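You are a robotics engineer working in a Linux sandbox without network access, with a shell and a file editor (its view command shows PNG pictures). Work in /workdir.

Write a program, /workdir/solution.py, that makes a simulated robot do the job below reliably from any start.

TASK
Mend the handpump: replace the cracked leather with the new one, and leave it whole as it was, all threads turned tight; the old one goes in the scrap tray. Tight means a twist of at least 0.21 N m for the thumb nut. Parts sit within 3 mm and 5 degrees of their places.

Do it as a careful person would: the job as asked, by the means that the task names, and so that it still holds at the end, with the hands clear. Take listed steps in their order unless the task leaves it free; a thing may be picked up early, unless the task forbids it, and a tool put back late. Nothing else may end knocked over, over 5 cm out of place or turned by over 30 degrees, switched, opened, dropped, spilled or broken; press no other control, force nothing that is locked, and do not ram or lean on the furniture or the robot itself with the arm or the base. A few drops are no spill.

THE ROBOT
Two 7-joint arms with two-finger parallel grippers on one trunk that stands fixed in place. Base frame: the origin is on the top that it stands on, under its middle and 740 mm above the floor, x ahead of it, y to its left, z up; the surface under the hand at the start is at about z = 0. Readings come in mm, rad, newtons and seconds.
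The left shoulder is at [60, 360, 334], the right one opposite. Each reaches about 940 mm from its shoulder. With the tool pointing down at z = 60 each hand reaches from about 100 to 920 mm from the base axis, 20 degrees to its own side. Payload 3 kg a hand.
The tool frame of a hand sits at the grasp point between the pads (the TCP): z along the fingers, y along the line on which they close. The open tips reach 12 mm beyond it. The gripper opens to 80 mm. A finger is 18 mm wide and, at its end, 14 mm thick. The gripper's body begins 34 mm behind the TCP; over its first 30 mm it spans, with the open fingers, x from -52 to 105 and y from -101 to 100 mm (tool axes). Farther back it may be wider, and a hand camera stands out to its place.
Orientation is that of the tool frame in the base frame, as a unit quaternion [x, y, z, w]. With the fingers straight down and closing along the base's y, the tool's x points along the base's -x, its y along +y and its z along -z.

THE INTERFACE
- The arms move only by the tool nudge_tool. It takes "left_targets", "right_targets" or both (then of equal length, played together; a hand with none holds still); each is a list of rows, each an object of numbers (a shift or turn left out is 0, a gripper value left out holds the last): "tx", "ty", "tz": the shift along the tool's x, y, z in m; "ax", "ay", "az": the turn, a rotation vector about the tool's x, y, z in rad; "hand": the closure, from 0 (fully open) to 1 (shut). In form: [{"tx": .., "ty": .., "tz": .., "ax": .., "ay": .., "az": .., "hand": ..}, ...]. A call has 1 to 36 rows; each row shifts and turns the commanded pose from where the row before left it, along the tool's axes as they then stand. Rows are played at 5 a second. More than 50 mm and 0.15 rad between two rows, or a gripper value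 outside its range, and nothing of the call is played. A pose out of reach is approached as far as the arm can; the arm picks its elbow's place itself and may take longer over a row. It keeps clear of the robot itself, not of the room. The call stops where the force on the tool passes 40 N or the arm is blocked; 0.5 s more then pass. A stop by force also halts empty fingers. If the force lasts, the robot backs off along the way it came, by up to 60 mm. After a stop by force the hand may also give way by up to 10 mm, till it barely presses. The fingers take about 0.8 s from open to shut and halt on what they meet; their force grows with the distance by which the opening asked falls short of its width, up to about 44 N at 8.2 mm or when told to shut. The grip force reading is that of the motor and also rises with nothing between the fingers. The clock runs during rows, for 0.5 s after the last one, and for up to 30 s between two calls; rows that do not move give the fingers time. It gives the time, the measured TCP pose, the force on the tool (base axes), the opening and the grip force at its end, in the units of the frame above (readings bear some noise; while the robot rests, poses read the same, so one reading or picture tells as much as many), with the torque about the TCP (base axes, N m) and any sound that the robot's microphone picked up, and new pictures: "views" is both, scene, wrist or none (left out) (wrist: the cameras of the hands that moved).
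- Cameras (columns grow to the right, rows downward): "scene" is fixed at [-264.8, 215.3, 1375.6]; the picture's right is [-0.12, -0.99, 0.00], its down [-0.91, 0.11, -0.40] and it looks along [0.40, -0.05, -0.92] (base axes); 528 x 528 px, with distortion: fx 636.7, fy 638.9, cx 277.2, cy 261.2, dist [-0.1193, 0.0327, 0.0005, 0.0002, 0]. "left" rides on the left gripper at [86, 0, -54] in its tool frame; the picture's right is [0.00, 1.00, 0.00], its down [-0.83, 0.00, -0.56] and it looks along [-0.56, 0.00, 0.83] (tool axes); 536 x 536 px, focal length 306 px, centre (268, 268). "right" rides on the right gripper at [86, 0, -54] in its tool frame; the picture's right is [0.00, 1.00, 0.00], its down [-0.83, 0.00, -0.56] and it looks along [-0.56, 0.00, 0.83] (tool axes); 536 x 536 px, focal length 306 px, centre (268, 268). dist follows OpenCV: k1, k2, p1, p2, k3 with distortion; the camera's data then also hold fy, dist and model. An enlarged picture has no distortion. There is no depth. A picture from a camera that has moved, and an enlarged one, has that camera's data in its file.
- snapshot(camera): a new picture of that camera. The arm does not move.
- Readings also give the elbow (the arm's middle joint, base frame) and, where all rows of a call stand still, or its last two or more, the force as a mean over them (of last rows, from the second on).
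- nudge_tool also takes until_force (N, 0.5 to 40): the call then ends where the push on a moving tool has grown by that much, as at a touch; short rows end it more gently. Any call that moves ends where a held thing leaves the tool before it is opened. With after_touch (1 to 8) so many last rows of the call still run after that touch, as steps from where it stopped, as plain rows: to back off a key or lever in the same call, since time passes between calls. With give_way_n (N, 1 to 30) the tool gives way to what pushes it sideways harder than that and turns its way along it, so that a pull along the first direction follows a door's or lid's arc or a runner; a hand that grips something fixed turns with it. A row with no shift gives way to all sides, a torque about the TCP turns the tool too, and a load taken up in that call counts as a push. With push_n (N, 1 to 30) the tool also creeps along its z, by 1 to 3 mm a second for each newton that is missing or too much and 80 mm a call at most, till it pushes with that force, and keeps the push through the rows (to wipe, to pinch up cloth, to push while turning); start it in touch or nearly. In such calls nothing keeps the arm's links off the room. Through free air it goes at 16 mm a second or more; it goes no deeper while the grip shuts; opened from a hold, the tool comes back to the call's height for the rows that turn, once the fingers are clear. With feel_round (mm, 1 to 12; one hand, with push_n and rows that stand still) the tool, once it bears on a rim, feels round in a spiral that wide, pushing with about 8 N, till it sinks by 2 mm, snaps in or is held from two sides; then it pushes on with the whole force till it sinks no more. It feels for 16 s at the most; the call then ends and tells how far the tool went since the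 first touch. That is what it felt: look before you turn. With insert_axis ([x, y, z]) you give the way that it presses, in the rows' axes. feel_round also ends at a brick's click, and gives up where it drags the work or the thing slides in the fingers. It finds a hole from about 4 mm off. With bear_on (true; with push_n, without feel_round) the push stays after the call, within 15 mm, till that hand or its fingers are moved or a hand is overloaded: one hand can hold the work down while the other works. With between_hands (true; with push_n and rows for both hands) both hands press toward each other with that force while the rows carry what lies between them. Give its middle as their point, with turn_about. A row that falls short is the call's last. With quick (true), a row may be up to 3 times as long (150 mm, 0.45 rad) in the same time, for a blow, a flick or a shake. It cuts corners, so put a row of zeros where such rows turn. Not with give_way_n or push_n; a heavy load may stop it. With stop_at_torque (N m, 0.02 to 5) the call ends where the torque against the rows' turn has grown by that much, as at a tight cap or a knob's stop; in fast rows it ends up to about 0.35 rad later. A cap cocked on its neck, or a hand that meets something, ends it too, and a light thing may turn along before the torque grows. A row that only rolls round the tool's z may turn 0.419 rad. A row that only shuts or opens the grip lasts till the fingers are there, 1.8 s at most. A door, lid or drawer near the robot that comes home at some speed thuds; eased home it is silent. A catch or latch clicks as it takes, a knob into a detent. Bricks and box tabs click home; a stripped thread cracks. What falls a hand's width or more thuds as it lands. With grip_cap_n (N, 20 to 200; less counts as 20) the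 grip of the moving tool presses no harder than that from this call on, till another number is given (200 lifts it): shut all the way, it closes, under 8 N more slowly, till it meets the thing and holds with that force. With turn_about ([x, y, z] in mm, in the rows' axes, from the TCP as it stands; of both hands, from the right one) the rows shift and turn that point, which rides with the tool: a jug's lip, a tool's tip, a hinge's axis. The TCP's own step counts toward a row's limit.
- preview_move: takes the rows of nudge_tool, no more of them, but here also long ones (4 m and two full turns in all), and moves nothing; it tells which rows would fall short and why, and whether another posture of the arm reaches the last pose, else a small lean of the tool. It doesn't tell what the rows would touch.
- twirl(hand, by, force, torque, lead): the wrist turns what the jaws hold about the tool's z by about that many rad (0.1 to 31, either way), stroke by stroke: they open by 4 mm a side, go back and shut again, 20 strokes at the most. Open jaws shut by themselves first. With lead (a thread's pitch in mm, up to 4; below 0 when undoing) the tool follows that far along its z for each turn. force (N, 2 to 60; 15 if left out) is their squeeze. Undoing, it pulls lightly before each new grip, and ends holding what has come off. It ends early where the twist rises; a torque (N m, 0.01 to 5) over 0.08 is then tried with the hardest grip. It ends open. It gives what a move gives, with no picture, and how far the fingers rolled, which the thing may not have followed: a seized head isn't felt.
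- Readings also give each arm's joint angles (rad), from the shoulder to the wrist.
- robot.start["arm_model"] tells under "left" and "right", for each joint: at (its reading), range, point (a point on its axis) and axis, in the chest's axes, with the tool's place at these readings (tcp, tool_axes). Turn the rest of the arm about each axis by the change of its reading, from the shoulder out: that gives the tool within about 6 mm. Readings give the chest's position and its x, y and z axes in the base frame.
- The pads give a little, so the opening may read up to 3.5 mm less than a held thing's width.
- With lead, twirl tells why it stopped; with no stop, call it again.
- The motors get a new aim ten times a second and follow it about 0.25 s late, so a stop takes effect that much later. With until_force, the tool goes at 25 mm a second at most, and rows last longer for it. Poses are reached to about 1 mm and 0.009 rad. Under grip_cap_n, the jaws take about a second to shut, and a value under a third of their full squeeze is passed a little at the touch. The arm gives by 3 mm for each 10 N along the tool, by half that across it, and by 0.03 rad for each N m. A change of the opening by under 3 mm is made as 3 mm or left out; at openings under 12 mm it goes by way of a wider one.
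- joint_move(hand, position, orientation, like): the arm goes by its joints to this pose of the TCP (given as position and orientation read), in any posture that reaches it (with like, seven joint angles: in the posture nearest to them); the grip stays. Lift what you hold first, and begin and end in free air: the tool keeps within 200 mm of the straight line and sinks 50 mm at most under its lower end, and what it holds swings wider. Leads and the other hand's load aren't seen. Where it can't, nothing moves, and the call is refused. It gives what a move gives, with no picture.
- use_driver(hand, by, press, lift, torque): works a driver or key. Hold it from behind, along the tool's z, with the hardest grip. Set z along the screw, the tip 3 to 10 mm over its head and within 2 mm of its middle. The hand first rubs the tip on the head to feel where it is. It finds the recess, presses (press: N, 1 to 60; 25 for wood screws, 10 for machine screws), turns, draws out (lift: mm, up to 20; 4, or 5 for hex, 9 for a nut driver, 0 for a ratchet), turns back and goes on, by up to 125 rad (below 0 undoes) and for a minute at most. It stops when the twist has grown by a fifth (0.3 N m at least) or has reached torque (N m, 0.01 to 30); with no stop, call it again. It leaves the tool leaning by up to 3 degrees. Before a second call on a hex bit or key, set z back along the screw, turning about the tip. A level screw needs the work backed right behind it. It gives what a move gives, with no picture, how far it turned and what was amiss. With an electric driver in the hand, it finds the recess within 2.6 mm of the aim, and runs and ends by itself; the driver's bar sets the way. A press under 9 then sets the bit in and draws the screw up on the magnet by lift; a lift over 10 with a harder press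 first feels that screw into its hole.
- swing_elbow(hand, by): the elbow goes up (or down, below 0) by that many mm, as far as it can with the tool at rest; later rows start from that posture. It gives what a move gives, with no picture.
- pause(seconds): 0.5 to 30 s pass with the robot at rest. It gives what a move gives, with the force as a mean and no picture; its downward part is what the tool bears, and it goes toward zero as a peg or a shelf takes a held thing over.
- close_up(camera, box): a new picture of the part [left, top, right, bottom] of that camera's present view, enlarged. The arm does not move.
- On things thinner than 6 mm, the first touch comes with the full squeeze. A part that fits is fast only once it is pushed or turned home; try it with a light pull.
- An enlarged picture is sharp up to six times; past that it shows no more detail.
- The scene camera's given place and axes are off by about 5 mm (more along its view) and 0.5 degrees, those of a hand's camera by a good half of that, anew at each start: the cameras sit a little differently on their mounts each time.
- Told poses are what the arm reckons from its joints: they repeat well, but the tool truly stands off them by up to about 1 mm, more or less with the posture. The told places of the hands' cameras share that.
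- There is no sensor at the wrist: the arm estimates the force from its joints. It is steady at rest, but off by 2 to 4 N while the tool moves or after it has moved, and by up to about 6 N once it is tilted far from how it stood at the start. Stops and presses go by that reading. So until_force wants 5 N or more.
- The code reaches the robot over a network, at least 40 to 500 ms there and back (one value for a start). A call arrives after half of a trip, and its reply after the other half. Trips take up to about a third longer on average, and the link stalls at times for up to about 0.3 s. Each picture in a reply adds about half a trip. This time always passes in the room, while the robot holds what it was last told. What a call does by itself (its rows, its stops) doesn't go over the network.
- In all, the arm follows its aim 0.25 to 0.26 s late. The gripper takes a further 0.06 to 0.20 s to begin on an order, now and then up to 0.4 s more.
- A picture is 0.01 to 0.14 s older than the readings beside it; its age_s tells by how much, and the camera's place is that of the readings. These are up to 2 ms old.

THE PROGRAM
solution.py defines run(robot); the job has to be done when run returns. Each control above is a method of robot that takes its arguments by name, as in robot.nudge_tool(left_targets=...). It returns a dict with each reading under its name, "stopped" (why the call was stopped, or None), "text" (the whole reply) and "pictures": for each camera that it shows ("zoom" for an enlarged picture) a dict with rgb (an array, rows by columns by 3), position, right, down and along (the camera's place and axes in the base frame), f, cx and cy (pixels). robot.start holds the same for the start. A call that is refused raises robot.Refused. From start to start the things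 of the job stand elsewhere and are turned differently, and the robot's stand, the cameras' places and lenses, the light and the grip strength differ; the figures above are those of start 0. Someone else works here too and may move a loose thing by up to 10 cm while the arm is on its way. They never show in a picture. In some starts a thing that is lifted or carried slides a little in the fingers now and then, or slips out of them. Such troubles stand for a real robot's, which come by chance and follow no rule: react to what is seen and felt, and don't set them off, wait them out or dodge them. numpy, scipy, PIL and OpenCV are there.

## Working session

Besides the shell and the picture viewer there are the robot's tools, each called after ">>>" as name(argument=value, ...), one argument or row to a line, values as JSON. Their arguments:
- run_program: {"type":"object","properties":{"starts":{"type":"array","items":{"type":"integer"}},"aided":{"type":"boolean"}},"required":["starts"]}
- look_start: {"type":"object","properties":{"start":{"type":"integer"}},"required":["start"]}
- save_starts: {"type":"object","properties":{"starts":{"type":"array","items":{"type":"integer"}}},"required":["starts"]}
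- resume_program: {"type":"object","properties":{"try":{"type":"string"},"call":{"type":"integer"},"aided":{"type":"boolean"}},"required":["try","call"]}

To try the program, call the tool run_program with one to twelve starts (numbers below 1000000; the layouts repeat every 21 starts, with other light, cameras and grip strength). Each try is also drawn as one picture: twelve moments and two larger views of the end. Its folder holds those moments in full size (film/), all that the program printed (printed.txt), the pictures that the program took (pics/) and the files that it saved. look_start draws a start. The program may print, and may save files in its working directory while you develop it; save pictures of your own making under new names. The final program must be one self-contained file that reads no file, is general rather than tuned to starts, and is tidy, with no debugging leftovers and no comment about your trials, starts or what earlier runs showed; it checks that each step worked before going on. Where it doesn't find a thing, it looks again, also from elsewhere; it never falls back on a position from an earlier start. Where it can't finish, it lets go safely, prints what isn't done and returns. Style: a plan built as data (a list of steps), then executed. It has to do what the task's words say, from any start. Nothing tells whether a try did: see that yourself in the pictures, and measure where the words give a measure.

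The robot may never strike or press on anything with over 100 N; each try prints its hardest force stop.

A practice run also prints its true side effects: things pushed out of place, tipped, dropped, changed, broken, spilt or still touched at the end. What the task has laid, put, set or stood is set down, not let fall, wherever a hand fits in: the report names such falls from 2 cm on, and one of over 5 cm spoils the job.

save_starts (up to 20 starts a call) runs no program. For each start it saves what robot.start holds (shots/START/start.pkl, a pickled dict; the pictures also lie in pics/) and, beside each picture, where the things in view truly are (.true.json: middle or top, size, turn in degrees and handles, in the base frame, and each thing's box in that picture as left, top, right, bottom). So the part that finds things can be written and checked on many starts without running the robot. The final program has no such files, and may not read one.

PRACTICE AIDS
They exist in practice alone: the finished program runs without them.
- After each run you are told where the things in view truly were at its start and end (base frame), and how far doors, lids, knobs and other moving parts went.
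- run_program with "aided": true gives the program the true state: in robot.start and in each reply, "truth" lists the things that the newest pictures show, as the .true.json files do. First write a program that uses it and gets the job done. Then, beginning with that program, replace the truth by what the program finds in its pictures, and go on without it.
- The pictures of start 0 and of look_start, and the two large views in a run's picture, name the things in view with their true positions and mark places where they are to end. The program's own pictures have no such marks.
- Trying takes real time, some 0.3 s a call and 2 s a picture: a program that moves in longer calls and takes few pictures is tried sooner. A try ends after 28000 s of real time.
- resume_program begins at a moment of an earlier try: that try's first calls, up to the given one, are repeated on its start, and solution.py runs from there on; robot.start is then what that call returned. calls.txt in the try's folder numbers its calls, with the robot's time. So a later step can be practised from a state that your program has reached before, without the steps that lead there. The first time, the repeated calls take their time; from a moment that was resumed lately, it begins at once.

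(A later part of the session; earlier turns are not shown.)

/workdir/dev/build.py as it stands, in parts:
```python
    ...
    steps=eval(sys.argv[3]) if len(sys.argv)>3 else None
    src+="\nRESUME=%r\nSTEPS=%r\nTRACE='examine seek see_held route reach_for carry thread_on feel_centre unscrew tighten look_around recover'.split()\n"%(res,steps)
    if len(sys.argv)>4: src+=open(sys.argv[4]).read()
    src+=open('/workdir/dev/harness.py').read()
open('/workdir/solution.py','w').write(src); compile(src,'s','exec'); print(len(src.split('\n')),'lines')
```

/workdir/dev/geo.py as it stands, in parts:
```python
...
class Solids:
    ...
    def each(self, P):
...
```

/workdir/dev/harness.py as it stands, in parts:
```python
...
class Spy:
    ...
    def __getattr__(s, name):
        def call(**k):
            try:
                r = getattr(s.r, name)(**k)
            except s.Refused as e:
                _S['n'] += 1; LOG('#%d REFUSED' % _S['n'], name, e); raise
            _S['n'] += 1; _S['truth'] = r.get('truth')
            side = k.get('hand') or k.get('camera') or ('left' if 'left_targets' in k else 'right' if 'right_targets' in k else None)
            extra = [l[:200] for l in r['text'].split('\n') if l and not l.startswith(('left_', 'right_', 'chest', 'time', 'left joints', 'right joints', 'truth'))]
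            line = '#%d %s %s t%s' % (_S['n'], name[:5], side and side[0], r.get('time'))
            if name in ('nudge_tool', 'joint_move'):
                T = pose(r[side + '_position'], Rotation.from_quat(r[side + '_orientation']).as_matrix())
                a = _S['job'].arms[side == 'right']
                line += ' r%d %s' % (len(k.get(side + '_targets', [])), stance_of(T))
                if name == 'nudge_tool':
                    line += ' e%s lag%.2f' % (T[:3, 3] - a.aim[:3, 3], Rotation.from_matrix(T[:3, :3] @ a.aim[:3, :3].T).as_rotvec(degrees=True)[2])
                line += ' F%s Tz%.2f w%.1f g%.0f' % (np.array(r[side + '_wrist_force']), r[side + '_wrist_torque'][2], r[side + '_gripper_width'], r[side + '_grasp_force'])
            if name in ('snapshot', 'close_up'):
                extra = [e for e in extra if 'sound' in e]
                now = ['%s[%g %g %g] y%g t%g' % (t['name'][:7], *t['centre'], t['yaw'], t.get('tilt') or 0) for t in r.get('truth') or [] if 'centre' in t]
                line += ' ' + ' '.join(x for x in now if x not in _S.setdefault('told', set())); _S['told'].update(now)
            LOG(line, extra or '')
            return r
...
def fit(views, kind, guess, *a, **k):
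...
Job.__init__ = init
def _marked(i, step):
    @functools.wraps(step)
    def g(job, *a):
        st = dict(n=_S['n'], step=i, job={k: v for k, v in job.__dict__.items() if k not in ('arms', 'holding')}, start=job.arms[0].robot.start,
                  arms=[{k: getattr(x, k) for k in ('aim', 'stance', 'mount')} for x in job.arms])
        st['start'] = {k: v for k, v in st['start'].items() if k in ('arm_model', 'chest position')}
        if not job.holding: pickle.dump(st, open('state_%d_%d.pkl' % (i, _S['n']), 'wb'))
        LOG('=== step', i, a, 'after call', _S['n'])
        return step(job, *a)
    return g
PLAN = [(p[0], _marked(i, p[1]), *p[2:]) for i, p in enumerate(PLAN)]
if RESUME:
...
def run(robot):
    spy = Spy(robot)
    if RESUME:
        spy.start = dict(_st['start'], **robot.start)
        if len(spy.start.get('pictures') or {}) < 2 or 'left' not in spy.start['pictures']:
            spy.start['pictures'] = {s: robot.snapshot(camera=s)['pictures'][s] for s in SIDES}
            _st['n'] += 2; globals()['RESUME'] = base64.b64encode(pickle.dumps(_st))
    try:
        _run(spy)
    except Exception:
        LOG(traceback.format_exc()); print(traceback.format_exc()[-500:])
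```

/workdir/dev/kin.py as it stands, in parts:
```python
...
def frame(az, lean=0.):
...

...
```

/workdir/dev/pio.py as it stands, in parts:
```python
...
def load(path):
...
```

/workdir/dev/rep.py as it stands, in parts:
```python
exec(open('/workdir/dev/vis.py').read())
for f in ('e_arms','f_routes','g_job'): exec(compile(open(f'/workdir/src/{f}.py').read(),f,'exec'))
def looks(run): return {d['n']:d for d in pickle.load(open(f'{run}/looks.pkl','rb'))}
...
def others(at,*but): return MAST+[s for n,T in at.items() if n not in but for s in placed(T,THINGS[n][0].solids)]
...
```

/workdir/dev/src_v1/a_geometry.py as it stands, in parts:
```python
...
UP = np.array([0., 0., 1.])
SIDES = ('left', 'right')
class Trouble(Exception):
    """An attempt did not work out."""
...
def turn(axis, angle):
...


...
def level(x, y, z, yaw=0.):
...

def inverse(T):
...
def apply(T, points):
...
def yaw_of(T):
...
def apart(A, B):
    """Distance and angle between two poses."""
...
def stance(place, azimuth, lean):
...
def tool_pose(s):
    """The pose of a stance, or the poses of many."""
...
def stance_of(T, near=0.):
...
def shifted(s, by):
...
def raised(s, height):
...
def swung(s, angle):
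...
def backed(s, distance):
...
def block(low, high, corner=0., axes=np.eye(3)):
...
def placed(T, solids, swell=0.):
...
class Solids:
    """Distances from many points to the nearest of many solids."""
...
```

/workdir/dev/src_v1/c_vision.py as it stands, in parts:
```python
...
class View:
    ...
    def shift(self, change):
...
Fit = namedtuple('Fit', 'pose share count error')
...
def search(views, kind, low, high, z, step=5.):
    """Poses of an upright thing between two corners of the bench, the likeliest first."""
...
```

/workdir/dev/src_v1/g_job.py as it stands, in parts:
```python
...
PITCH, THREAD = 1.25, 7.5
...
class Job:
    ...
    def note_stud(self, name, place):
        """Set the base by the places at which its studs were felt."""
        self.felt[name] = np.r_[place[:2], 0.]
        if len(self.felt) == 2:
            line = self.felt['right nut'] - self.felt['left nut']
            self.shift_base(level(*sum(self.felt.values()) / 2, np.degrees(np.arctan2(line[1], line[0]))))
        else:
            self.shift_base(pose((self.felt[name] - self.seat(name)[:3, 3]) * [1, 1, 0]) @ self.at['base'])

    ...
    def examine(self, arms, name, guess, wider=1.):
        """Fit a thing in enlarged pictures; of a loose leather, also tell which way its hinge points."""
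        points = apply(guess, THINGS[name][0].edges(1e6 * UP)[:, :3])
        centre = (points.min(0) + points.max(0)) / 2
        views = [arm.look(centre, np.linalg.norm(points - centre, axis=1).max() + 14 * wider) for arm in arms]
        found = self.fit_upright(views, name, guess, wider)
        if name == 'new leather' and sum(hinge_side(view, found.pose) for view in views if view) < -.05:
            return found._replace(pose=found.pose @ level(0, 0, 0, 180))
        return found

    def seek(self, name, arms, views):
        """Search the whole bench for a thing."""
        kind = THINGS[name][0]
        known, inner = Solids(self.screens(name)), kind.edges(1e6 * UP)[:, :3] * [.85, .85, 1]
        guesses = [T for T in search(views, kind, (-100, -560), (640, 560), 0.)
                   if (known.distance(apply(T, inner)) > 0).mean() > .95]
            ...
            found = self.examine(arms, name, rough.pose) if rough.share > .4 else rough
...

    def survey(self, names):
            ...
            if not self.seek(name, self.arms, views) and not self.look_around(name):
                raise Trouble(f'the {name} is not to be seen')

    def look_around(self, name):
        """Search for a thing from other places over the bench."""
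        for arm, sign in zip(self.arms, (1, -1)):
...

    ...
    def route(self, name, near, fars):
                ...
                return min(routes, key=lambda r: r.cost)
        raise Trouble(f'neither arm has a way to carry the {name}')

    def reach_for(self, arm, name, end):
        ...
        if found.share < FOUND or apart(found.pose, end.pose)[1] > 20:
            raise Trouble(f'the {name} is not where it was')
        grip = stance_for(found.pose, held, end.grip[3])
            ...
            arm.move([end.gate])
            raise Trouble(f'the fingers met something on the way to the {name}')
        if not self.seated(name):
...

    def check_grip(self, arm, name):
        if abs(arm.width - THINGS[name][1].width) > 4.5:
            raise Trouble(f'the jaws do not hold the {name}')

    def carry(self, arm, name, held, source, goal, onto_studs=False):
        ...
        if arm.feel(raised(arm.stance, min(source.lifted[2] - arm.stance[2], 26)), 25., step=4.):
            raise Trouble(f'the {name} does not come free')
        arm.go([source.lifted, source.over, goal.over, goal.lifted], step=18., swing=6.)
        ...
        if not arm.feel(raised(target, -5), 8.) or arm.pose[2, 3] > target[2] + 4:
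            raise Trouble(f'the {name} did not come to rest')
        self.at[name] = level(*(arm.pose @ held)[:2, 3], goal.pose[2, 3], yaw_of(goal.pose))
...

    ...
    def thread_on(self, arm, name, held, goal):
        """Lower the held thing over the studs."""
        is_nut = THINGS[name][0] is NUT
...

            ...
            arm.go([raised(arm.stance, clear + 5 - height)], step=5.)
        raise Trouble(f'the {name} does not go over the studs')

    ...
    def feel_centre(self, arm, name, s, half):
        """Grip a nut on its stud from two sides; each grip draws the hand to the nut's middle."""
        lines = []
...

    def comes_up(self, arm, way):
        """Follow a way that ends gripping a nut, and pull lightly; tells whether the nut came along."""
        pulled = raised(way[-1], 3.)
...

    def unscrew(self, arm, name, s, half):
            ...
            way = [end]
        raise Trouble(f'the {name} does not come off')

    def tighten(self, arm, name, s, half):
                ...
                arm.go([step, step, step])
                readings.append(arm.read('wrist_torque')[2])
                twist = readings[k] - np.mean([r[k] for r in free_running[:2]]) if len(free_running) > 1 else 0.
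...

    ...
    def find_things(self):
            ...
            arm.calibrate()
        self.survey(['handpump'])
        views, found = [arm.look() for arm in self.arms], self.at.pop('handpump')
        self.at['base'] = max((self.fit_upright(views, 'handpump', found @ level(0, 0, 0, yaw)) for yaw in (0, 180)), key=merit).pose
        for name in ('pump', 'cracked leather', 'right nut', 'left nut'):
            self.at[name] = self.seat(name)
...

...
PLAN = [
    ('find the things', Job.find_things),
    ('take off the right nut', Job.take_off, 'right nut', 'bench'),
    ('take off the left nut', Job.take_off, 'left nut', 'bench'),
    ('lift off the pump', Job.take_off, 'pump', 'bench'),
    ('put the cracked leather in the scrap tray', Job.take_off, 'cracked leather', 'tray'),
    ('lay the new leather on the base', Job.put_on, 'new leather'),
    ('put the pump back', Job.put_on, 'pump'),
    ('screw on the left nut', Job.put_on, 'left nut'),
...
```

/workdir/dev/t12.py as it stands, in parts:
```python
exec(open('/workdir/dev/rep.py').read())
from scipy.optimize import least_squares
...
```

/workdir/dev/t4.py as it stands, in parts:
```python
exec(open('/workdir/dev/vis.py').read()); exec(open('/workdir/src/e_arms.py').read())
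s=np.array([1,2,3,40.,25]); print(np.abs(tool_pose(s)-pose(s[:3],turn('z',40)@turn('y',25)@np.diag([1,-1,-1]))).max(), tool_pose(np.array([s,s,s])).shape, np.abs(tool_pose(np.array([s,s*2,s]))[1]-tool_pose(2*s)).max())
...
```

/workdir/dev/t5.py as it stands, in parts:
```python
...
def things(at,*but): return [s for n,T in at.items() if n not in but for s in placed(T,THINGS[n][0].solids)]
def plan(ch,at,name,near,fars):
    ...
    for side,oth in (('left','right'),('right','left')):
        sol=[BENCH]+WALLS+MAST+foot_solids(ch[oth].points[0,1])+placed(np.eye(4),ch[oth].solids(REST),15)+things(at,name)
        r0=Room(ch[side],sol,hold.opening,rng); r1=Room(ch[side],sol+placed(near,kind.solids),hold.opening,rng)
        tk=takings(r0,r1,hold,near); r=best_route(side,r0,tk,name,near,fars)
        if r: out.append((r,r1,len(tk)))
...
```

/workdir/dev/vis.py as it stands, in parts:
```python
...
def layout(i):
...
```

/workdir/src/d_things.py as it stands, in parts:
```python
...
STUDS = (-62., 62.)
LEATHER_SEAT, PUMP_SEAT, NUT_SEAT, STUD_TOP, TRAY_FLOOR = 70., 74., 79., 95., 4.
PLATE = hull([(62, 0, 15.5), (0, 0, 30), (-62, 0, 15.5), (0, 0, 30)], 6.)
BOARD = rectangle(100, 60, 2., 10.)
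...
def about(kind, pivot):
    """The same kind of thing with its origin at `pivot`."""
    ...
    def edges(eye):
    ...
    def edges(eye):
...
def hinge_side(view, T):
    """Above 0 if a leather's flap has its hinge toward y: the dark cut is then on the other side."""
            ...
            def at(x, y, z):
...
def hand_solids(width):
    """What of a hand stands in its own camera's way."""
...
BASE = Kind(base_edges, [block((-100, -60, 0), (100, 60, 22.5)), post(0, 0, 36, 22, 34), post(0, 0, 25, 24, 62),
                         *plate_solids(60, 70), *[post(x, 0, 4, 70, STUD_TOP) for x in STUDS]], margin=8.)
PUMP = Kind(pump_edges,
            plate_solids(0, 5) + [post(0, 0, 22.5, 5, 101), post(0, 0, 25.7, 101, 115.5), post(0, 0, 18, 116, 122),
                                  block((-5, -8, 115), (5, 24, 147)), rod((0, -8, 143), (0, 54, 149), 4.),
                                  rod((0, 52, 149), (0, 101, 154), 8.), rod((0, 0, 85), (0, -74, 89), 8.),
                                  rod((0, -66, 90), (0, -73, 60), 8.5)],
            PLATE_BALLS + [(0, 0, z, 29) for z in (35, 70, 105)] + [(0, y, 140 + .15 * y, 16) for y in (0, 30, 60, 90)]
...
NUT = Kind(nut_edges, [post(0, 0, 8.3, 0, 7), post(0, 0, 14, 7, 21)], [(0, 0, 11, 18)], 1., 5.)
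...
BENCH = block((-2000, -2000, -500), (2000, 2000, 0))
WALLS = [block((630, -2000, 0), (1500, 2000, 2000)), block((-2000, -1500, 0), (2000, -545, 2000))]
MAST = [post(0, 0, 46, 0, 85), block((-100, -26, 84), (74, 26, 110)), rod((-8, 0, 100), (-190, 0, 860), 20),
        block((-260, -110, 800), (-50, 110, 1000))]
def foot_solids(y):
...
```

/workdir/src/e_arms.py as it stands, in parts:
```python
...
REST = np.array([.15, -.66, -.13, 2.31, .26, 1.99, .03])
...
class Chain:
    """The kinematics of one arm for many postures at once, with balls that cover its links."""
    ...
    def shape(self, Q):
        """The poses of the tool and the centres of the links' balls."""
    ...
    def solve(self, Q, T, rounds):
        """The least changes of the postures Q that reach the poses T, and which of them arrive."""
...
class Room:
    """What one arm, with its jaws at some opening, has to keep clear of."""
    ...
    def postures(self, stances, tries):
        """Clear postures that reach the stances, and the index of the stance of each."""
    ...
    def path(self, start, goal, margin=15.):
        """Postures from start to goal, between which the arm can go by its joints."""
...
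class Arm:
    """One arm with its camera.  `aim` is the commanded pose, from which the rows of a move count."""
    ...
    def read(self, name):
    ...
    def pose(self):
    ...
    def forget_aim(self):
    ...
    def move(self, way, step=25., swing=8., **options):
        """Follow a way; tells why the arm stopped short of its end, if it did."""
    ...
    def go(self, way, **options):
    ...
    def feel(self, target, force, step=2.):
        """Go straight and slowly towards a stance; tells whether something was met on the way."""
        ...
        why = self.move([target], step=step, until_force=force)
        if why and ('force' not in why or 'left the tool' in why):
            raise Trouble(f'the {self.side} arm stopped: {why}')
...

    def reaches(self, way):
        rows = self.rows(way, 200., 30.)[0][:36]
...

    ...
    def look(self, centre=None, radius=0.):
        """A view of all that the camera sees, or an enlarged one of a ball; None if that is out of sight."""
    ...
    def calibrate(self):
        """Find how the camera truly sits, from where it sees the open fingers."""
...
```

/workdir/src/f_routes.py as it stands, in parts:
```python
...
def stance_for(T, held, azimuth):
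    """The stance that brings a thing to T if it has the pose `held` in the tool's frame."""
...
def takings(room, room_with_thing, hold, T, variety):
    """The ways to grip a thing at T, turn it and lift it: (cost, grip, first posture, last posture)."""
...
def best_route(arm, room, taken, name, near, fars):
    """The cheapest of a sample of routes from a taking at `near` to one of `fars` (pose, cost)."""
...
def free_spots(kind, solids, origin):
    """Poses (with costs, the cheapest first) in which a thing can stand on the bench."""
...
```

```bash
cd /workdir && python3 - <<'EOF'
p='src/e_arms.py'; s=open(p).read()
s=s.replace("if why and ('force' not in why or 'left the tool' in why):","if why and 'was asked' not in why:")
s=s.replace("""    def reaches(self, way):""","""    def lower(self, target, depth=5.):
        \"\"\"Feel down to a stance and a little beyond; tells how far above it something bore the hand.\"\"\"
        for force in (8., 13.):
            if not self.feel(raised(target, -depth), force) or self.pose[2, 3] < target[2] + 3:
                break
        return self.pose[2, 3] - target[2]

    def reaches(self, way):""")
open(p,'w').write(s)
EOF
cat > src/g_scene.py <<'EOF'


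# ---------------------------------------------------------------------------------- what is where

FOUND = .55
ON_BENCH = (6, 6, 0, 0, 0, 5), (5, 5, .01, .01, .01, 4)


def merit(found):
    return found.share * found.count


class Scene:
    """The arms and the things: `at` holds their poses, `lost` those that have to be searched for."""

    def __init__(self, robot):
        self.arms = [Arm(robot, side) for side in SIDES]
        self.random = np.random.default_rng(0)
        self.at, self.felt = {}, {}
        self.lost = set()

    def other(self, arm):
        return self.arms[arm is self.arms[0]]

    def seat(self, name):
        return self.at['base'] @ SEATS[name]

    def on_studs(self, name, T):
        off = inverse(self.seat(name)) @ T
        return np.linalg.norm(off[:2, 3]) < 6 and SEATS[name][2, 3] + off[2, 3] < STUD_TOP - 2 and off[2, 3] > -6

    def seated(self, name):
        return name in SEATS and name in self.at and name not in self.lost and self.on_studs(name, self.at[name])

    def note_stud(self, name, place):
        """Set the base, and what sits on it, by the places at which its studs were felt."""
        self.felt[name] = np.r_[place[:2], 0.]
        if len(self.felt) == 2:
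            line = self.felt['right nut'] - self.felt['left nut']
            change = level(*sum(self.felt.values()) / 2, np.degrees(np.arctan2(line[1], line[0]))) @ inverse(self.at['base'])
        else:
            change = pose((self.felt[name] - self.seat(name)[:3, 3]) * [1, 1, 0])
        for part in [part for part in self.at if self.seated(part)] + ['base']:
            self.at[part] = change @ self.at[part]

    def solids(self, *but):
        return MAST + [s for name, T in self.at.items() if name not in but for s in placed(T, THINGS[name][0].solids)]

    def screens(self, *but):
        return self.solids(*but) + [s for arm in self.arms for s in foot_solids(arm.chain.points[0, 1])]

    def room(self, arm, opening, but=None, more=()):
        other = self.other(arm)
        *foot, pillar = foot_solids(other.chain.points[0, 1])
        robot = placed(np.eye(4), foot, 15.) + placed(np.eye(4), [pillar] + other.chain.solids(other.joints), 42.)
        unknown = [] if 'leaflet' in self.at else [block((140, -2000, 0), (2000, 2000, 275))]
        return Room(arm.chain, [BENCH, *WALLS, *robot, *unknown, *more, *self.solids(but)], opening, self.random)

    def travel(self, arm, posture):
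        arm.travel(self.room(arm, arm.width).path(arm.joints, posture))

    def rest(self):
        for arm in sorted(self.arms, key=lambda arm: arm.pose[2, 3]):
            if np.abs(arm.joints - REST).max() > .05:
                self.travel(arm, REST)

    def fit_level(self, views, name, guess, wider=1.):
        """A thing's pose at the height and tilt of the guess, in whichever of the views shows it best."""
        kind = THINGS[name][0]
        spans, slack = np.array(ON_BENCH, float) * wider
        if kind is NUT:
            spans[5], slack[5] = 0., .01
        fits = [fit([view], kind, guess, spans, slack, self.screens(name)) for view in views if view]
        return max(fits, key=merit, default=Fit(guess, 0., 0, None))

    def examine(self, arms, name, guess, wider=1.):
        """Fit a thing in enlarged pictures; of the new leather, also tell which way its hinge points."""
        points = apply(guess, THINGS[name][0].edges(1e6 * UP)[:, :3])
        centre = (points.min(0) + points.max(0)) / 2
        views = [arm.look(centre, np.linalg.norm(points - centre, axis=1).max() + 14 * wider) for arm in arms]
        found = self.fit_level(views, name, guess, wider)
        if name == 'new leather' and sum(hinge_side(view, found.pose) for view in views if view) < -.05:
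            return found._replace(pose=found.pose @ level(0, 0, 0, 180))
        return found

    def seek(self, name, arms, views):
        """Search the whole bench for a thing."""
        kind = THINGS[name][0]
        known, inner = Solids(self.screens(name)), kind.edges(1e6 * UP)[:, :3] * [.85, .85, 1] + UP
        guesses = [T for T in search(views, kind, (-100, -560), (640, 560), 0.)
                   if (known.distance(apply(T, inner)) > 0).mean() > .95][:5]
        if name in self.at:
            guesses += [self.at[name]]
        if name in SEATS and 'base' in self.at:
            guesses += [pose(h * UP) @ self.seat(name) for h in ((THREAD,) if kind is NUT else (0, STUD_TOP - SEATS[name][2, 3]))]
        rough = sorted((self.fit_level(views, name, T, 1.5) for T in guesses), key=lambda f: -f.share * min(f.count, 40))
        close = [self.examine(arms, name, f.pose) for f in rough[:3] if f.share > .4]
        found = max(close, key=lambda f: f.share * (f.count > 14), default=None)
        if not found or found.share < FOUND or found.count <= 14:
            return False
        self.at[name] = found.pose
        self.lost.discard(name)
        return True

    def still_there(self, name, views):
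        found = self.fit_level(views, name, self.at[name])
        if found.count and found.share < FOUND:
            found = self.examine(self.arms, name, self.at[name])
            return found.share > FOUND
        return True

    def survey(self, needed=()):
        """Check from the resting arms that the things are where they were, and search for those that are not."""
        self.rest()
        views = [arm.look() for arm in self.arms]
        self.lost.update(name for name in needed if name not in self.at)
        for name in dict.fromkeys([*self.at, *needed]):
            if name == 'base' or self.seated(name) or (name not in self.lost and self.still_there(name, views)):
                continue
            if not self.seek(name, self.arms, views) and name in self.lost and not self.look_around(name):
                raise Trouble(f'the {name} is not to be seen')

    def look_around(self, name):
        """Search for a thing from other places over the bench."""
        for arm, sign in zip(self.arms, (1, -1)):
            for x, y in ((290, 100), (200, 20), (460, 150), (420, 380)):
                room = self.room(arm, arm.width)
                Q, _ = room.postures(np.array([stance((x, sign * y, 400), 180, -25)]), 20)
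                if len(Q):
                    self.travel(arm, Q[np.linalg.norm(Q - REST, axis=1).argmin()])
                    if self.seek(name, [arm], [arm.look()]):
                        self.rest()
                        return True
            self.rest()
        return False

    def see_held(self, arm, name, held, views):
        """The pose of a held thing in the tool's frame as the views show it, or `held` if they do not."""
        kind, hold = THINGS[name]
        T = arm.pose @ held
        pivot = level(0, 0, hold.height, arm.stance[3] - yaw_of(T))
        spin = 0 if kind is NUT else 5
        found = fit([view for view in views if view], about(kind, pivot), T @ pivot, (5, 0, 5, 0, 6, spin),
                    (2, .7, 1.5, .6, 2, .01 + spin / 2), self.screens(name))
        return inverse(arm.pose) @ found.pose @ inverse(pivot) if found.share > .45 else held

    def sight_over_studs(self, arm, name, held):
        """Measure the held thing in pictures that also show the base, so that the cameras' errors cancel."""
        if THINGS[name][0] is NUT:
            return self.see_held(arm, name, held, [arm.look(apply(arm.pose @ held, 10 * UP), 34)])
        own, far = arm.look(), self.other(arm).look(apply(self.at['base'], 90 * UP), 140)
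        screens = self.screens(name, 'base') + placed(arm.pose @ held, THINGS[name][0].solids)
        views = [own]
        for view, span in ((own, 4), (far, 8)) if far else ((own, 4),):
            if view is far:
                far.screens += placed(arm.pose, hand_solids(arm.width)) + arm.chain.solids(arm.joints)[1:]
            found = fit([view], BASE, self.at['base'], (span, span, 0, 0, 0, 0), (span / 2, span / 2, .3, .01, .01, .5), screens)
            if found.share > FOUND and found.count > 20:
                view.shift(self.at['base'] @ inverse(found.pose))
                views += [far] * (view is far)
        return self.see_held(arm, name, held, views)
EOF
git mv 2>/dev/null; rm src/g_job.py; cat > src/h_job.py <<'EOF'


# ----------------------------------------------------------------------------------------- the job

PITCH, TURNS = 1.25, 6.
TIGHT, WANTED_TWIST = .21, .33
ATTEMPTS = 5


class Job(Scene):
    """The handling.  `busy` names the arm and the thing that it is at, `held` the lifted thing's pose in the tool's frame."""

    def __init__(self, robot):
        super().__init__(robot)
        self.busy = self.held = None
        self.turns, self.twists = {}, {}
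        self.dropped = set()
        self.variety = 0.

    # Picking up, carrying and setting down

    def route(self, name, near, fars):
        kind, hold = THINGS[name]
        for _ in range(3):
            routes = []
            for arm in self.arms:
                room = self.room(arm, hold.opening, name)
                taken = takings(room, self.room(arm, hold.opening, name, placed(near, kind.solids)), hold, near, self.variety)
                routes += filter(None, [best_route(arm, room, taken, name, near, fars)])
            if routes:
                return min(routes, key=lambda route: route.cost)
        raise Trouble(f'neither arm has a way to carry the {name}')

    def reach_for(self, name, route, source, goal):
        """Bring the open jaws round a thing; returns its pose in the tool's frame."""
        arm, (kind, hold) = route.arm, THINGS[name]
        arm.go([hold.opening])
        self.travel(arm, source.posture)
        arm.stance = stance_of(arm.aim, source.gate[3])
        ends = [[end.grip] + [swung(end.grip, k * route.half) for k in (1, -1, 0) if end is route.near] for end in (source, goal)]
        if not arm.reaches([*ends[0], source.lifted, source.over, goal.over, *ends[1], goal.gate]):
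            raise Trouble(f'the {arm.side} arm cannot carry the {name} that way')
        found = self.examine([arm], name, source.pose)
        if found.share < FOUND or apart(found.pose, source.pose)[1] > 20:
            self.lost.add(name)
            raise Trouble(f'the {name} is not where it was')
        aimed = found.pose
        if not self.seated(name):
            self.at[name] = found.pose
        elif kind is not NUT:
            aimed = source.pose @ level(0, -.7 * (kind is PUMP), 0)
        grip = stance_for(aimed, inverse(tool_pose(source.grip)) @ source.pose, source.grip[3])
        self.busy = arm, name
        arm.go([backed(grip, GATE - 15)])
        if arm.feel(grip, 12., step=5.):
            raise Trouble(f'the fingers met something on the way to the {name}')
        return inverse(arm.pose) @ aimed

    def check_grip(self, arm, name):
        if abs(arm.width - THINGS[name][1].width) > 4.5:
            self.lost.add(name)
            raise Trouble(f'the jaws do not hold the {name}')

    def lift(self, arm, name, held, source):
        self.check_grip(arm, name)
        self.held = held
        if arm.feel(raised(arm.stance, min(source.lifted[2] - arm.stance[2], 27)), 22. if name == 'pump' else 16., step=3.):
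            raise Trouble(f'the {name} does not come free')
        arm.go([source.lifted], step=10.)

    def carry(self, arm, name, source, goal):
        arm.go([source.over, goal.over, goal.lifted], step=18., swing=6.)
        self.check_grip(arm, name)
        view = arm.look(apply(arm.pose @ self.held, 10 * UP), 40 if THINGS[name][0] is NUT else 200)
        self.held = self.see_held(arm, name, self.held, [view])

    def set_down(self, arm, name, goal):
        target = stance_for(goal.pose, self.held, goal.grip[3])
        arm.go([raised(target, 33)], step=10.)
        if arm.lower(target, 8.) > 6:
            arm.go([raised(target, 45)], step=10.)
            raise Trouble(f'the {name} did not come to rest')
        self.check_grip(arm, name)
        self.laid(name, pose((arm.pose @ self.held - goal.pose)[:3, 3] * [1, 1, 0]) @ goal.pose)

    def thread_on(self, arm, name, goal):
        """Lower the held thing over the studs."""
        clear = STUD_TOP - SEATS[name][2, 3]
        rests = THREAD if THINGS[name][0] is NUT else 0.

        def over_seat(height, aside=(0, 0)):
            return shifted(stance_for(pose(height * UP) @ self.seat(name), self.held, goal.grip[3]),
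                           turn('z', goal.grip[3]) @ [*aside, 0])
        for aside in ((0, 0), (0, 0), (1.3, 0), (-1.3, 0), (0, 1.3), (0, -1.3), (2.4, 0), (-2.4, 0)):
            arm.go([over_seat(clear + 5)], step=8.)
            self.check_grip(arm, name)
            self.held = self.sight_over_studs(arm, name, self.held)
            arm.go([over_seat(clear + 4, aside)] * 2, step=5.)
            height = rests + arm.lower(over_seat(rests, aside))
            if height < rests + 3:
                self.check_grip(arm, name)
                return self.laid(name, pose(rests * UP) @ self.seat(name))
            arm.go([raised(arm.stance, clear + 5 - height)], step=4.)
        arm.go([goal.lifted], step=10.)
        raise Trouble(f'the {name} does not go over the studs')

    def laid(self, name, T):
        self.at[name], self.held = T, None
        self.dropped.discard(name)

    def let_go(self):
        (arm, name), self.busy, self.held = self.busy, None, None
        opening = max(THINGS[name][1].opening, arm.width + 8)
        arm.go([opening, opening])
        arm.move([backed(arm.stance, GATE)], step=15.)

    def set_aside(self, arm, name):
        """Put a lifted thing down: back on the studs if it has not left them, else on a free spot."""
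        kind, hold = THINGS[name]
        T = arm.pose @ self.held
        if self.on_studs(name, T):
            arm.lower(stance_for(pose((0, 0, SEATS[name][2, 3] - T[2, 3])) @ T, self.held, arm.stance[3]))
            return self.laid(name, pose(THREAD * (kind is NUT) * UP) @ self.seat(name))
        taken = [(0., (*stance_of(inverse(self.held))[3:], 0), arm.joints, arm.joints)]
        route = best_route(arm, self.room(arm, hold.opening, name), taken, name, pose(-hold.rise * UP) @ T,
                           free_spots(kind, self.screens(name), T))
        if not route:
            raise Trouble(f'there is no way to a free spot for the {name}')
        arm.stance = stance_of(arm.aim, route.near.grip[3])
        self.carry(arm, name, route.near, route.far)
        self.set_down(arm, name, route.far)

    def make_safe(self):
        """After a trouble: set down what is lifted, note what has fallen, and draw the hand back."""
        if not self.busy:
            return
        arm, name = self.busy
        for _ in range(2):
            try:
                if self.held is not None and arm.width > 4:
                    self.set_aside(arm, name)
            except Trouble as why:
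                print(why)
        if self.held is not None:
            if arm.width > 4:
                arm.move([raised(arm.stance, -arm.stance[2])], step=4., until_force=10.)
                arm.forget_aim()
            self.at[name] = level(*arm.pose[:2, 3], 0, yaw_of(arm.pose @ self.held))
            self.lost.add(name)
            self.dropped.add(name)
        self.let_go()

    # The nuts

    def feel_centre(self, arm, name, s, half):
        """Grip a nut on its stud from two sides; each grip draws the hand to the nut's middle."""
        lines = []
        for angle in (half, -half):
            arm.go([NUT_HOLD.opening, swung(s, angle), swung(s, angle), 0., 0.])
            self.check_grip(arm, name)
            lines.append([*arm.pose[:2, 1], arm.pose[:2, 1] @ arm.pose[:2, 3]])
        lines = np.array(lines)
        return np.r_[np.linalg.solve(lines[:, :2], lines[:, 2]), NUT_SEAT + NUT_HOLD.height, s[3:]]

    def on_thread(self, name, s, angle, press=0.):
        """The stance at an angle from s, at the height to which the nut has been turned."""
        return raised(swung(s, angle), np.clip(PITCH * self.turns[name], 0, THREAD) - press)

    def comes_up(self, arm, way):
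        """Follow a way that ends gripping a nut, and pull lightly; tells whether the nut came along."""
        pulled = raised(way[-1], 3.)
        arm.go([*way, pulled, pulled, pulled], swing=8.5)
        return arm.pose[2, 3] > way[-1][2] + 1.6

    def unscrew(self, arm, name, half):
        """Turn a nut till it can be lifted; returns its pose in the tool's frame."""
        self.turns.setdefault(name, 0.)
        self.twists.pop(name, None)
        s = self.feel_centre(arm, name, arm.stance, half)
        self.note_stud(name, s)
        way = [self.on_thread(name, s, -half)]
        while self.turns[name] < 2 * TURNS:
            self.turns[name] += half / 180
            end = self.on_thread(name, s, half)
            free = self.comes_up(arm, way + [0., end])
            self.check_grip(arm, name)
            self.at[name] = pose((end[2] - s[2]) * UP) @ self.seat(name)
            if free:
                self.turns[name] = TURNS
                return inverse(tool_pose(end)) @ self.at[name] @ level(0, 0, 0, half)
            way = [end, NUT_HOLD.opening] + [self.on_thread(name, s, -half)] * 2
        raise Trouble(f'the {name} does not come off')

    def stroke_torques(self, arm, name, s, half):
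        """Make a tightening stroke in short turns, and read the torque after each."""
        for angle in np.linspace(half, -half, 7)[1:]:
            arm.go([self.on_thread(name, s, angle, .4)] * 3)
            yield arm.read('wrist_torque')[2]

    def screw_down(self, arm, name, half):
        """Start a nut's thread, run it down, and turn it till the twist has twice been seen to be enough."""
        s = self.feel_centre(arm, name, arm.stance, half)

        def regrip(*more):
            arm.go([NUT_HOLD.opening] + [self.on_thread(name, s, half)] * 2 + list(more), swing=8.5)
            self.turns[name] -= half / 180
            self.check_grip(arm, name)
        for _ in range(5):
            regrip(0., self.on_thread(name, s, half, 1.5), self.on_thread(name, s, -half, 1.8))
            end = self.on_thread(name, s, -half)
            loose = self.comes_up(arm, [end])
            arm.go([end])
            if not loose:
                break
            self.turns[name] = TURNS
        else:
            raise Trouble(f'the thread of the {name} does not catch')
        while self.turns[name] > 1:
            regrip(0., self.on_thread(name, s, -half, .7))
        self.at[name] = self.seat(name)
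        arm.go([NUT_HOLD.opening] + [self.on_thread(name, s, half)] * 2, swing=8.5)
        idle, twists = list(self.stroke_torques(arm, name, s, half)), [0., 0.]
        while self.turns[name] > -3 and twists[-2] < WANTED_TWIST:
            regrip(0.)
            for torque, tare in zip(self.stroke_torques(arm, name, s, half), idle):
                twists = sorted(twists + [torque - tare])
                if twists[-2] >= WANTED_TWIST:
                    break
        arm.go([NUT_HOLD.opening, s])
        self.twists[name], self.turns[name] = twists[-2], 0.

    # The steps

    def find_things(self, *names):
        self.rest()
        for arm in self.arms:
            arm.calibrate()
        if 'base' not in self.at:
            self.survey(['handpump'])
            views, found = [arm.look() for arm in self.arms], self.at.pop('handpump')
            self.at['base'] = max((self.fit_level(views, 'handpump', found @ level(0, 0, 0, yaw)) for yaw in (0, 180)), key=merit).pose
            for name in ('pump', 'cracked leather', 'right nut', 'left nut'):
                self.at[name] = self.seat(name)
        self.survey(names)

    def take_off(self, name, fars):
        route = self.route(name, self.at[name], fars)
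        arm, threaded = route.arm, THINGS[name][0] is NUT and self.seated(name)
        held = self.reach_for(name, route, route.near, route.far)
        if threaded:
            held = self.unscrew(arm, name, route.half)
        else:
            arm.go([0., 0.])
        self.lift(arm, name, held, route.near)
        self.carry(arm, name, route.near, route.far)
        self.set_down(arm, name, route.far)
        self.let_go()

    def lay_aside(self, name):
        self.take_off(name, free_spots(THINGS[name][0], self.screens(), self.at[name]))

    def scrap(self, name):
        self.take_off(name, [(self.at['tray'] @ level(0, 0, TRAY_FLOOR, yaw), 0.) for yaw in (0, 180)])

    def put_on(self, name):
        yaws = range(0, 360, 10) if THINGS[name][0] is NUT else [0]
        route = self.route(name, self.seat(name), [(self.at[name] @ level(0, 0, 0, yaw), 0.) for yaw in yaws])
        arm = route.arm
        held = self.reach_for(name, route, route.far, route.near)
        arm.go([0., 0.])
        self.lift(arm, name, held, route.far)
        self.carry(arm, name, route.far, route.near)
        self.thread_on(arm, name, route.near)
        if THINGS[name][0] is not NUT:
            self.let_go()
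        return route

    def screw_on(self, name):
        if self.seated(name):
            route = self.route(name, self.at[name], free_spots(NUT, self.screens(), self.at[name]))
            self.reach_for(name, route, route.near, route.far)
        else:
            route = self.put_on(name)
            route.arm.go([raised(route.arm.stance, -1), raised(swung(route.arm.stance, -route.half), -1.3)])
        self.screw_down(route.arm, name, route.half)
        self.let_go()

    # The checks

    def are_found(self, *names):
        return all(name in self.at and name not in self.lost for name in names)

    def is_aside(self, name):
        return name not in self.lost and self.at[name][2, 3] < 45

    def is_in_tray(self, name):
        x, y, z = (inverse(self.at['tray']) @ self.at[name])[:3, 3]
        return name not in self.lost | self.dropped and abs(x) < 40 and abs(y) < 30 and z < 10

    def is_seated(self, name):
        if self.seated(name):
            found = self.examine(self.arms, name, self.seat(name))
            distance, angle = apart(found.pose, self.seat(name))
            if found.count > 14 and found.share > .4 and (distance > 6 or angle > 10):
                self.lost.add(name)
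        return self.seated(name)

    def is_tight(self, name):
        return self.twists.get(name, 0.) > TIGHT and self.is_seated(name)

    def perform(self, step):
        """Try a step till its check holds."""
        for attempt in range(ATTEMPTS + 1):
            self.variety = 1.5 * attempt
            try:
                if attempt:
                    self.make_safe()
                    self.survey()
                if step.check(self, *step.things):
                    return True
                if attempt < ATTEMPTS:
                    step.action(self, *step.things)
            except Trouble as why:
                print(f'{step.title}: {why}')
        return False


Step = namedtuple('Step', 'title action check things')
PLAN = [
    Step('find the things', Job.find_things, Job.are_found, ['tray', 'new leather', 'leaflet']),
    Step('take off the right nut', Job.lay_aside, Job.is_aside, ['right nut']),
    Step('take off the left nut', Job.lay_aside, Job.is_aside, ['left nut']),
    Step('lift off the pump', Job.lay_aside, Job.is_aside, ['pump']),
    Step('put the cracked leather in the scrap tray', Job.scrap, Job.is_in_tray, ['cracked leather']),
    Step('lay the new leather on the base', Job.put_on, Job.is_seated, ['new leather']),
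    Step('put the pump back', Job.put_on, Job.is_seated, ['pump']),
    Step('screw the left nut tight', Job.screw_on, Job.is_tight, ['left nut']),
    Step('screw the right nut tight', Job.screw_on, Job.is_tight, ['right nut']),
]


def run(robot):
    job = Job(robot)
    for number, step in enumerate(PLAN):
        if not job.perform(step):
            print('Not done:', '; '.join(later.title for later in PLAN[number:]))
            return
    print('Done. Twist in N m:', ', '.join(f'{name} {twist:.2f}' for name, twist in job.twists.items()))
EOF
python3 - <<'EOF'
p='/workdir/src/d_things.py'; s=open(p).read()
s=s.replace("LEATHER_SEAT, PUMP_SEAT, NUT_SEAT, STUD_TOP, TRAY_FLOOR = 70., 74., 79., 95., 4.","LEATHER_SEAT, PUMP_SEAT, NUT_SEAT, STUD_TOP, TRAY_FLOOR = 70., 74., 79., 95., 4.\nTHREAD = 7.5")
open(p,'w').write(s)
p='/workdir/dev/harness.py'; s=open(p).read()
s=s.replace("""def _marked(i, step):
    @functools.wraps(step)
    def g(job, *a):
        st = dict(n=_S['n'], step=i, job={k: v for k, v in job.__dict__.items() if k not in ('arms', 'holding')}, start=job.arms[0].robot.start,""",
"""def _marked(i, step):
    @functools.wraps(step)
    def g(job, *a):
        st = dict(n=_S['n'], step=i, job={k: v for k, v in job.__dict__.items() if k not in ('arms', 'busy')}, start=job.arms[0].robot.start,""")
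s=s.replace("if not job.holding: pickle.dump","if not job.busy: pickle.dump")
s=s.replace("PLAN = [(p[0], _marked(i, p[1]), *p[2:]) for i, p in enumerate(PLAN)]","""PLAN = [p._replace(action=_marked(i, p.action)) for i, p in enumerate(PLAN)]
_print = print
def print(*a, **k):
    LOG('   PRINT', *a)
    if 'file' not in k: _print('#%d' % _S['n'], *[str(x)[:150] for x in a])
def LOG(*a):
    _print(*a, file=_log, flush=True)
_survey = Job.survey
def survey(job, *a):
    if job.lost and 'base' in job.at: _marked(_S.get('step', 0), lambda j: None)(job)
    return _survey(job, *a)
Job.survey = survey""")
s=s.replace("        LOG('=== step', i, a, 'after call', _S['n'])","        LOG('=== step', i, a, 'after call', _S['n']); _S['step'] = i")
s=s.replace("extra = [l[:200] for l in r['text'].split('\\n') if l and not l.startswith(('left_', 'right_', 'chest',","extra = [l[:110] for l in r['text'].split('\\n') if l and not l.startswith(('left_', 'right_', 'chest', 'head pan',")
s=s.replace("print(traceback.format_exc()[-500:])","_print(traceback.format_exc()[-500:])")
open(p,'w').write(s)
p='/workdir/dev/build.py'; s=open(p).read()
s=s.replace("'examine seek see_held route reach_for carry thread_on feel_centre unscrew tighten look_around recover'","'examine seek see_held route reach_for set_down set_aside thread_on feel_centre unscrew screw_down look_around make_safe'")
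open(p,'w').write(s)
p='/workdir/dev/rep.py'; s=open(p).read()
s=s.replace("for f in ('e_arms','f_routes','g_job'): exec(compile(open(f'/workdir/src/{f}.py').read(),f,'exec'))","for f in sorted(glob.glob('/workdir/src/[e-z]_*.py')): exec(compile(open(f).read(),f,'exec'))")
open(p,'w').write(s)
p='/workdir/dev/t5.py'; s=open(p).read()
s=s.replace("sol=[BENCH]+WALLS+MAST+foot_solids(ch[oth].points[0,1])+placed(np.eye(4),ch[oth].solids(REST),15)+things(at,name)","*foot,pillar=foot_solids(ch[oth].points[0,1]); sol=[BENCH]+WALLS+MAST+placed(np.eye(4),foot,15)+placed(np.eye(4),[pillar]+ch[oth].solids(REST),42)+things(at,name)")
s=s.replace("tk=takings(r0,r1,hold,near)","tk=takings(r0,r1,hold,near,0)")
open(p,'w').write(s)
EOF
python3 dev/build.py dev; (OMP_NUM_THREADS=1 python3 dev/t5.py 0 1 2 3 4 5 6 7 8 9 10 > dev/t5a.txt 2>&1 & OMP_NUM_THREADS=1 timeout 560 python3 dev/t5.py 11 12 13 14 15 16 17 18 19 20 > dev/t5b.txt 2>&1; wait) ; head -28 dev/t5a.txt; grep -c . dev/t5?.txt; grep "NO" dev/t5?.txt
```

```text
1613 lines
--- 0 [186.  80.]
right nu 0 l c5.5 n 208 half 40.0 az,lean [-80.  25.] far [270. -90. -80.] z 132.5 62.5 path 3 t 3.7 2.4
left nut 0 NO ROUTE
pump     0 r c2.7 n 16 half 0.0 az,lean [ 60. -55.] far [450. 240.  30.] z 260.0 184.0 path 2 t 1.9 0.0
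cracked  0 r c4.5 n 268 half 0.0 az,lean [120. -12.] far [272. 355.  94.] z 165.3 97.3 path 4 t 10.4 0.2
new leat 1 l c3.6 n 59 half 0.0 az,lean [ 90. -12.] far [138. -95. -31.] z 165.3 93.3 path 2 t 6.0 0.0
pump     1 r c1.2 n 12 half 0.0 az,lean [ 45. -65.] far [450. 240.  15.] z 260.0 154.0 path 3 t 1.6 0.1
left nut 1 NO ROUTE
right nu 1 l c4.8 n 170 half 40.0 az,lean [-80.  25.] far [270. -90. -80.] z 132.5 62.5 path 3 t 3.0 0.5
--- 1 [186. -70.]
right nut 0 NO ROUTE
left nut 0 r c5.7 n 171 half 40.0 az,lean [80. 25.] far [330.   0.  80.] z 132.5 92.5 path 3 t 2.7 0.1
pump     0 r c2.5 n 48 half 0.0 az,lean [-90. -65.] far [ 300. -330.  -90.] z 295.0 154.0 path 3 t 1.9 0.1
cracked  0 r c2.5 n 59 half 0.0 az,lean [-90. -12.] far [185. 143. -94.] z 200.3 97.3 path 2 t 9.5 0.0
new leather 1 NO ROUTE
pump     1 r c1.4 n 45 half 0.0 az,lean [-90. -55.] far [ 300. -330.  -90.] z 260.0 154.0 path 2 t 1.7 0.0
left nut 1 r c4.8 n 189 half 40.0 az,lean [80. 25.] far [330.   0.  80.] z 132.5 62.5 path 3 t 3.0 0.1
right nut 1 NO ROUTE
--- 2 [186. -20.]
right nu 0 l c6.8 n 69 half 34.0 az,lean [-65.  25.] far [ 240. -210.  -35.] z 132.5 62.5 path 4 t 1.3 0.3
left nut 0 r c5.7 n 172 half 40.0 az,lean [80. 25.] far [390. 120.  80.] z 132.5 62.5 path 4 t 1.7 0.1
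pump     0 r c3.6 n 7 half 0.0 az,lean [-30. -48.] far [450. 300.  30.] z 260.0 154.0 path 3 t 1.4 0.2
cracked  0 r c2.5 n 142 half 0.0 az,lean [-75.   0.] far [221. 189. -63.] z 200.3 67.3 path NOPATH t 8.2 2.4
new leat 1 l c3.6 n 198 half 0.0 az,lean [75. 12.] far [ 111. -181.   25.] z 260.3 93.3 path 2 t 8.8 0.0
pump     1 l c1.7 n 2 half 0.0 az,lean [ 30. -48.] far [450. 300.  90.] z 260.0 154.0 path 2 t 1.9 0.0
left nut 1 r c4.8 n 184 half 40.0 az,lean [80. 25.] far [390. 120.  80.] z 132.5 62.5 path 3 t 2.3 0.1
right nu 1 l c6.0 n 79 half 34.0 az,lean [-65.  25.] far [ 240. -210.  -65.] z 132.5 62.5 path 4 t 1.6 0.2
--- 3 [186.  30.]
dev/t5a.txt:99
dev/t5b.txt:90
dev/t5a.txt:left nut 0 NO ROUTE
dev/t5a.txt:left nut 1 NO ROUTE
dev/t5a.txt:right nut 0 NO ROUTE
dev/t5a.txt:new leather 1 NO ROUTE
dev/t5a.txt:right nut 1 NO ROUTE
dev/t5a.txt:cracked  0 r c2.5 n 142 half 0.0 az,lean [-75.   0.] far [221. 189. -63.] z 200.3 67.3 path NOPATH t 8.2 2.4
dev/t5a.txt:new leather 1 NO ROUTE
dev/t5a.txt:right nut 0 NO ROUTE
dev/t5a.txt:pump 0 NO ROUTE
dev/t5a.txt:cracked leather 0 NO ROUTE
dev/t5a.txt:new leather 1 NO ROUTE
dev/t5a.txt:right nut 1 NO ROUTE
dev/t5a.txt:right nut 0 NO ROUTE
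dev/t5a.txt:pump 0 NO ROUTE
dev/t5a.txt:cracked leather 0 NO ROUTE
dev/t5a.txt:new leather 1 NO ROUTE
dev/t5a.txt:pump 1 NO ROUTE
dev/t5a.txt:right nut 1 NO ROUTE
dev/t5a.txt:pump 1 NO ROUTE
dev/t5a.txt:right nu 1 l c5.5 n 180 half 40.0 az,lean [-80.  25.] far [ 210. -270.   40.] z 132.5 62.5 path NOPATH t 1.8 3.0
dev/t5b.txt:pump     0 l c3.8 n 2 half 0.0 az,lean [ 30. -55.] far [330. -60.  -0.] z 260.0 154.0 path NOPATH t 2.4 2.9
dev/t5b.txt:new leather 1 NO ROUTE
dev/t5b.txt:left nut 0 NO ROUTE
dev/t5b.txt:left nut 1 NO ROUTE
dev/t5b.txt:left nut 0 NO ROUTE
dev/t5b.txt:new leather 1 NO ROUTE
dev/t5b.txt:left nut 1 NO ROUTE
dev/t5b.txt:right nut 0 NO ROUTE
dev/t5b.txt:new leather 1 NO ROUTE
dev/t5b.txt:pump 1 NO ROUTE
dev/t5b.txt:right nut 1 NO ROUTE
dev/t5b.txt:left nut 0 r c7.8 n 46 half 27.0 az,lean [65. 25.] far [180. 210.   5.] z 132.5 62.5 path NOPATH t 1.6 2.7
dev/t5b.txt:right nu 1 l c4.8 n 185 half 40.0 az,lean [-80.  25.] far [ 270. -150.  -80.] z 132.5 62.5 path NOPATH t 2.1 2.9
dev/t5b.txt:right nut 0 NO ROUTE
dev/t5b.txt:right nut 1 NO ROUTE
```

```bash
cd /workdir && cat > dev/t13.py <<'EOF'
exec(open('/workdir/dev/rep.py').read())
import os
rng=np.random.default_rng(0)
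HB=HAND_BALLS.copy()
def count(i,name,pil,arm_sw,palm):
    global HAND_BALLS
    HAND_BALLS=HB.copy()
    if not palm: HAND_BALLS[:22,0]=np.sign(HAND_BALLS[:22,0])*9
    st=pickle.load(open(f'shots/{i}/start.pkl','rb')); ch={s:Chain(st,s) for s in SIDES}; Ly=layout(i); B=Ly['base']
    at={'base':B,'tray':Ly['tray'],'leaflet':Ly['leaflet'],'new leather':Ly['new'],'cracked leather':B@SEATS['cracked leather']}
    if 'leather' not in name: at['pump']=B@SEATS['pump']
    kind,hold=THINGS[name]; near=B@SEATS[name]; out=[]
    for side,oth in (('left','right'),('right','left')):
        *foot,pillar=foot_solids(ch[oth].points[0,1])
        sol=[BENCH]+WALLS+placed(np.eye(4),foot,15)+placed(np.eye(4),[pillar],pil)+placed(np.eye(4),ch[oth].solids(REST),arm_sw)+others(at,name)
        r0=Room(ch[side],sol,hold.opening,rng); r1=Room(ch[side],sol+placed(near,kind.solids),hold.opening,rng)
        tk=takings(r0,r1,hold,near,0); out.append('%3d/%.1f'%(len(tk),tk[0][0] if tk else 9.9))
    return ' '.join(out)
for i in map(int,sys.argv[1:]):
    for name in ('right nut','left nut','pump'):
        print(i,layout(i)['base'][:2,3],'%-9s'%name,' | '.join(count(i,name,*v) for v in ((0,15,0),(0,15,1),(42,15,1),(42,42,1))),flush=True)
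EOF
OMP_NUM_THREADS=1 python3 dev/t13.py 0 1 4 > dev/a.txt & OMP_NUM_THREADS=1 python3 dev/t13.py 5 6 14; wait; cat dev/a.txt; python3 - <<'EOF'
exec(open('/workdir/dev/rep.py').read())
st=pickle.load(open('/workdir/shots/0/start.pkl','rb'))
for s in SIDES:
    c=Chain(st,s); T,C=c.shape(REST); print(s,T[0,:3,3],stance_of(T[0]),C[0,8])
EOF
```

```text
5 [136. -20.] right nut  34/6.2   0/9.9 |  35/6.2   0/9.9 |  38/6.2   0/9.9 |   0/9.9   0/9.9
5 [136. -20.] left nut    1/6.2 182/4.3 |   0/9.9 173/4.3 |   0/9.9 163/4.3 |   0/9.9 155/4.3
5 [136. -20.] pump       22/0.8   9/1.1 |  16/0.7  10/1.1 |  26/0.7  15/1.0 |   0/9.9   0/9.9
6 [136. -20.] right nut  44/6.2   0/9.9 |  40/6.2   0/9.9 |  43/6.2   0/9.9 |   0/9.9   0/9.9
6 [136. -20.] left nut    0/9.9 158/4.3 |   0/9.9 171/4.3 |   0/9.9 176/4.3 |   0/9.9 154/4.3
6 [136. -20.] pump       28/0.7   6/0.8 |  16/0.7  10/1.1 |  17/0.7  10/1.0 |   0/9.9   0/9.9
14 [186.  30.] right nut 184/4.3   0/9.9 | 204/4.3   0/9.9 | 188/4.3   0/9.9 | 176/4.3   0/9.9
14 [186.  30.] left nut    0/9.9 169/4.3 |   0/9.9 165/4.3 |   0/9.9 166/4.3 |   0/9.9  34/6.2
14 [186.  30.] pump       39/0.3  19/0.3 |  32/0.3  16/0.3 |  39/0.3  13/0.5 |   5/1.1   4/1.0
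0 [186.  80.] right nut 187/4.3  16/4.9 | 175/4.3  27/4.9 | 195/4.3  17/4.9 | 180/4.3  26/4.9
0 [186.  80.] left nut    0/9.9  47/5.6 |   0/9.9  30/5.6 |   0/9.9  39/5.6 |   0/9.9   0/9.9
0 [186.  80.] pump       66/0.2  18/0.3 |  63/0.2  20/0.4 |  74/0.2  13/0.3 |  47/0.5  14/0.3
1 [186. -70.] right nut  44/5.5   0/9.9 |  56/5.5   0/9.9 |  55/5.5   0/9.9 |   0/9.9   0/9.9
1 [186. -70.] left nut    4/6.1 180/4.3 |   4/6.1 184/4.3 |   5/6.5 187/4.3 |   5/6.2 191/4.3
1 [186. -70.] pump       33/0.6  59/0.2 |  17/0.6  64/0.2 |  20/0.4  59/0.2 |  18/0.3  46/0.5
4 [186.  30.] right nut 186/4.3   1/6.1 | 155/4.3   0/9.9 | 191/4.3   0/9.9 | 187/4.3   1/6.2
4 [186.  30.] left nut    0/9.9 162/4.3 |   0/9.9 172/4.3 |   0/9.9 174/4.3 |   0/9.9  35/6.2
4 [186.  30.] pump       44/0.3  12/0.6 |  37/0.3  12/0.4 |  36/0.5  10/0.6 |   9/1.1   5/0.8
left [297.75 302.01 472.89] [ 297.75  302.01  472.89 -179.81  -30.91] [-66.18 389.98 633.69]
right [ 297.68 -301.66  472.85] [ 297.68 -301.66  472.85  179.82  -30.9 ] [ -66.24 -389.79  633.72]
```

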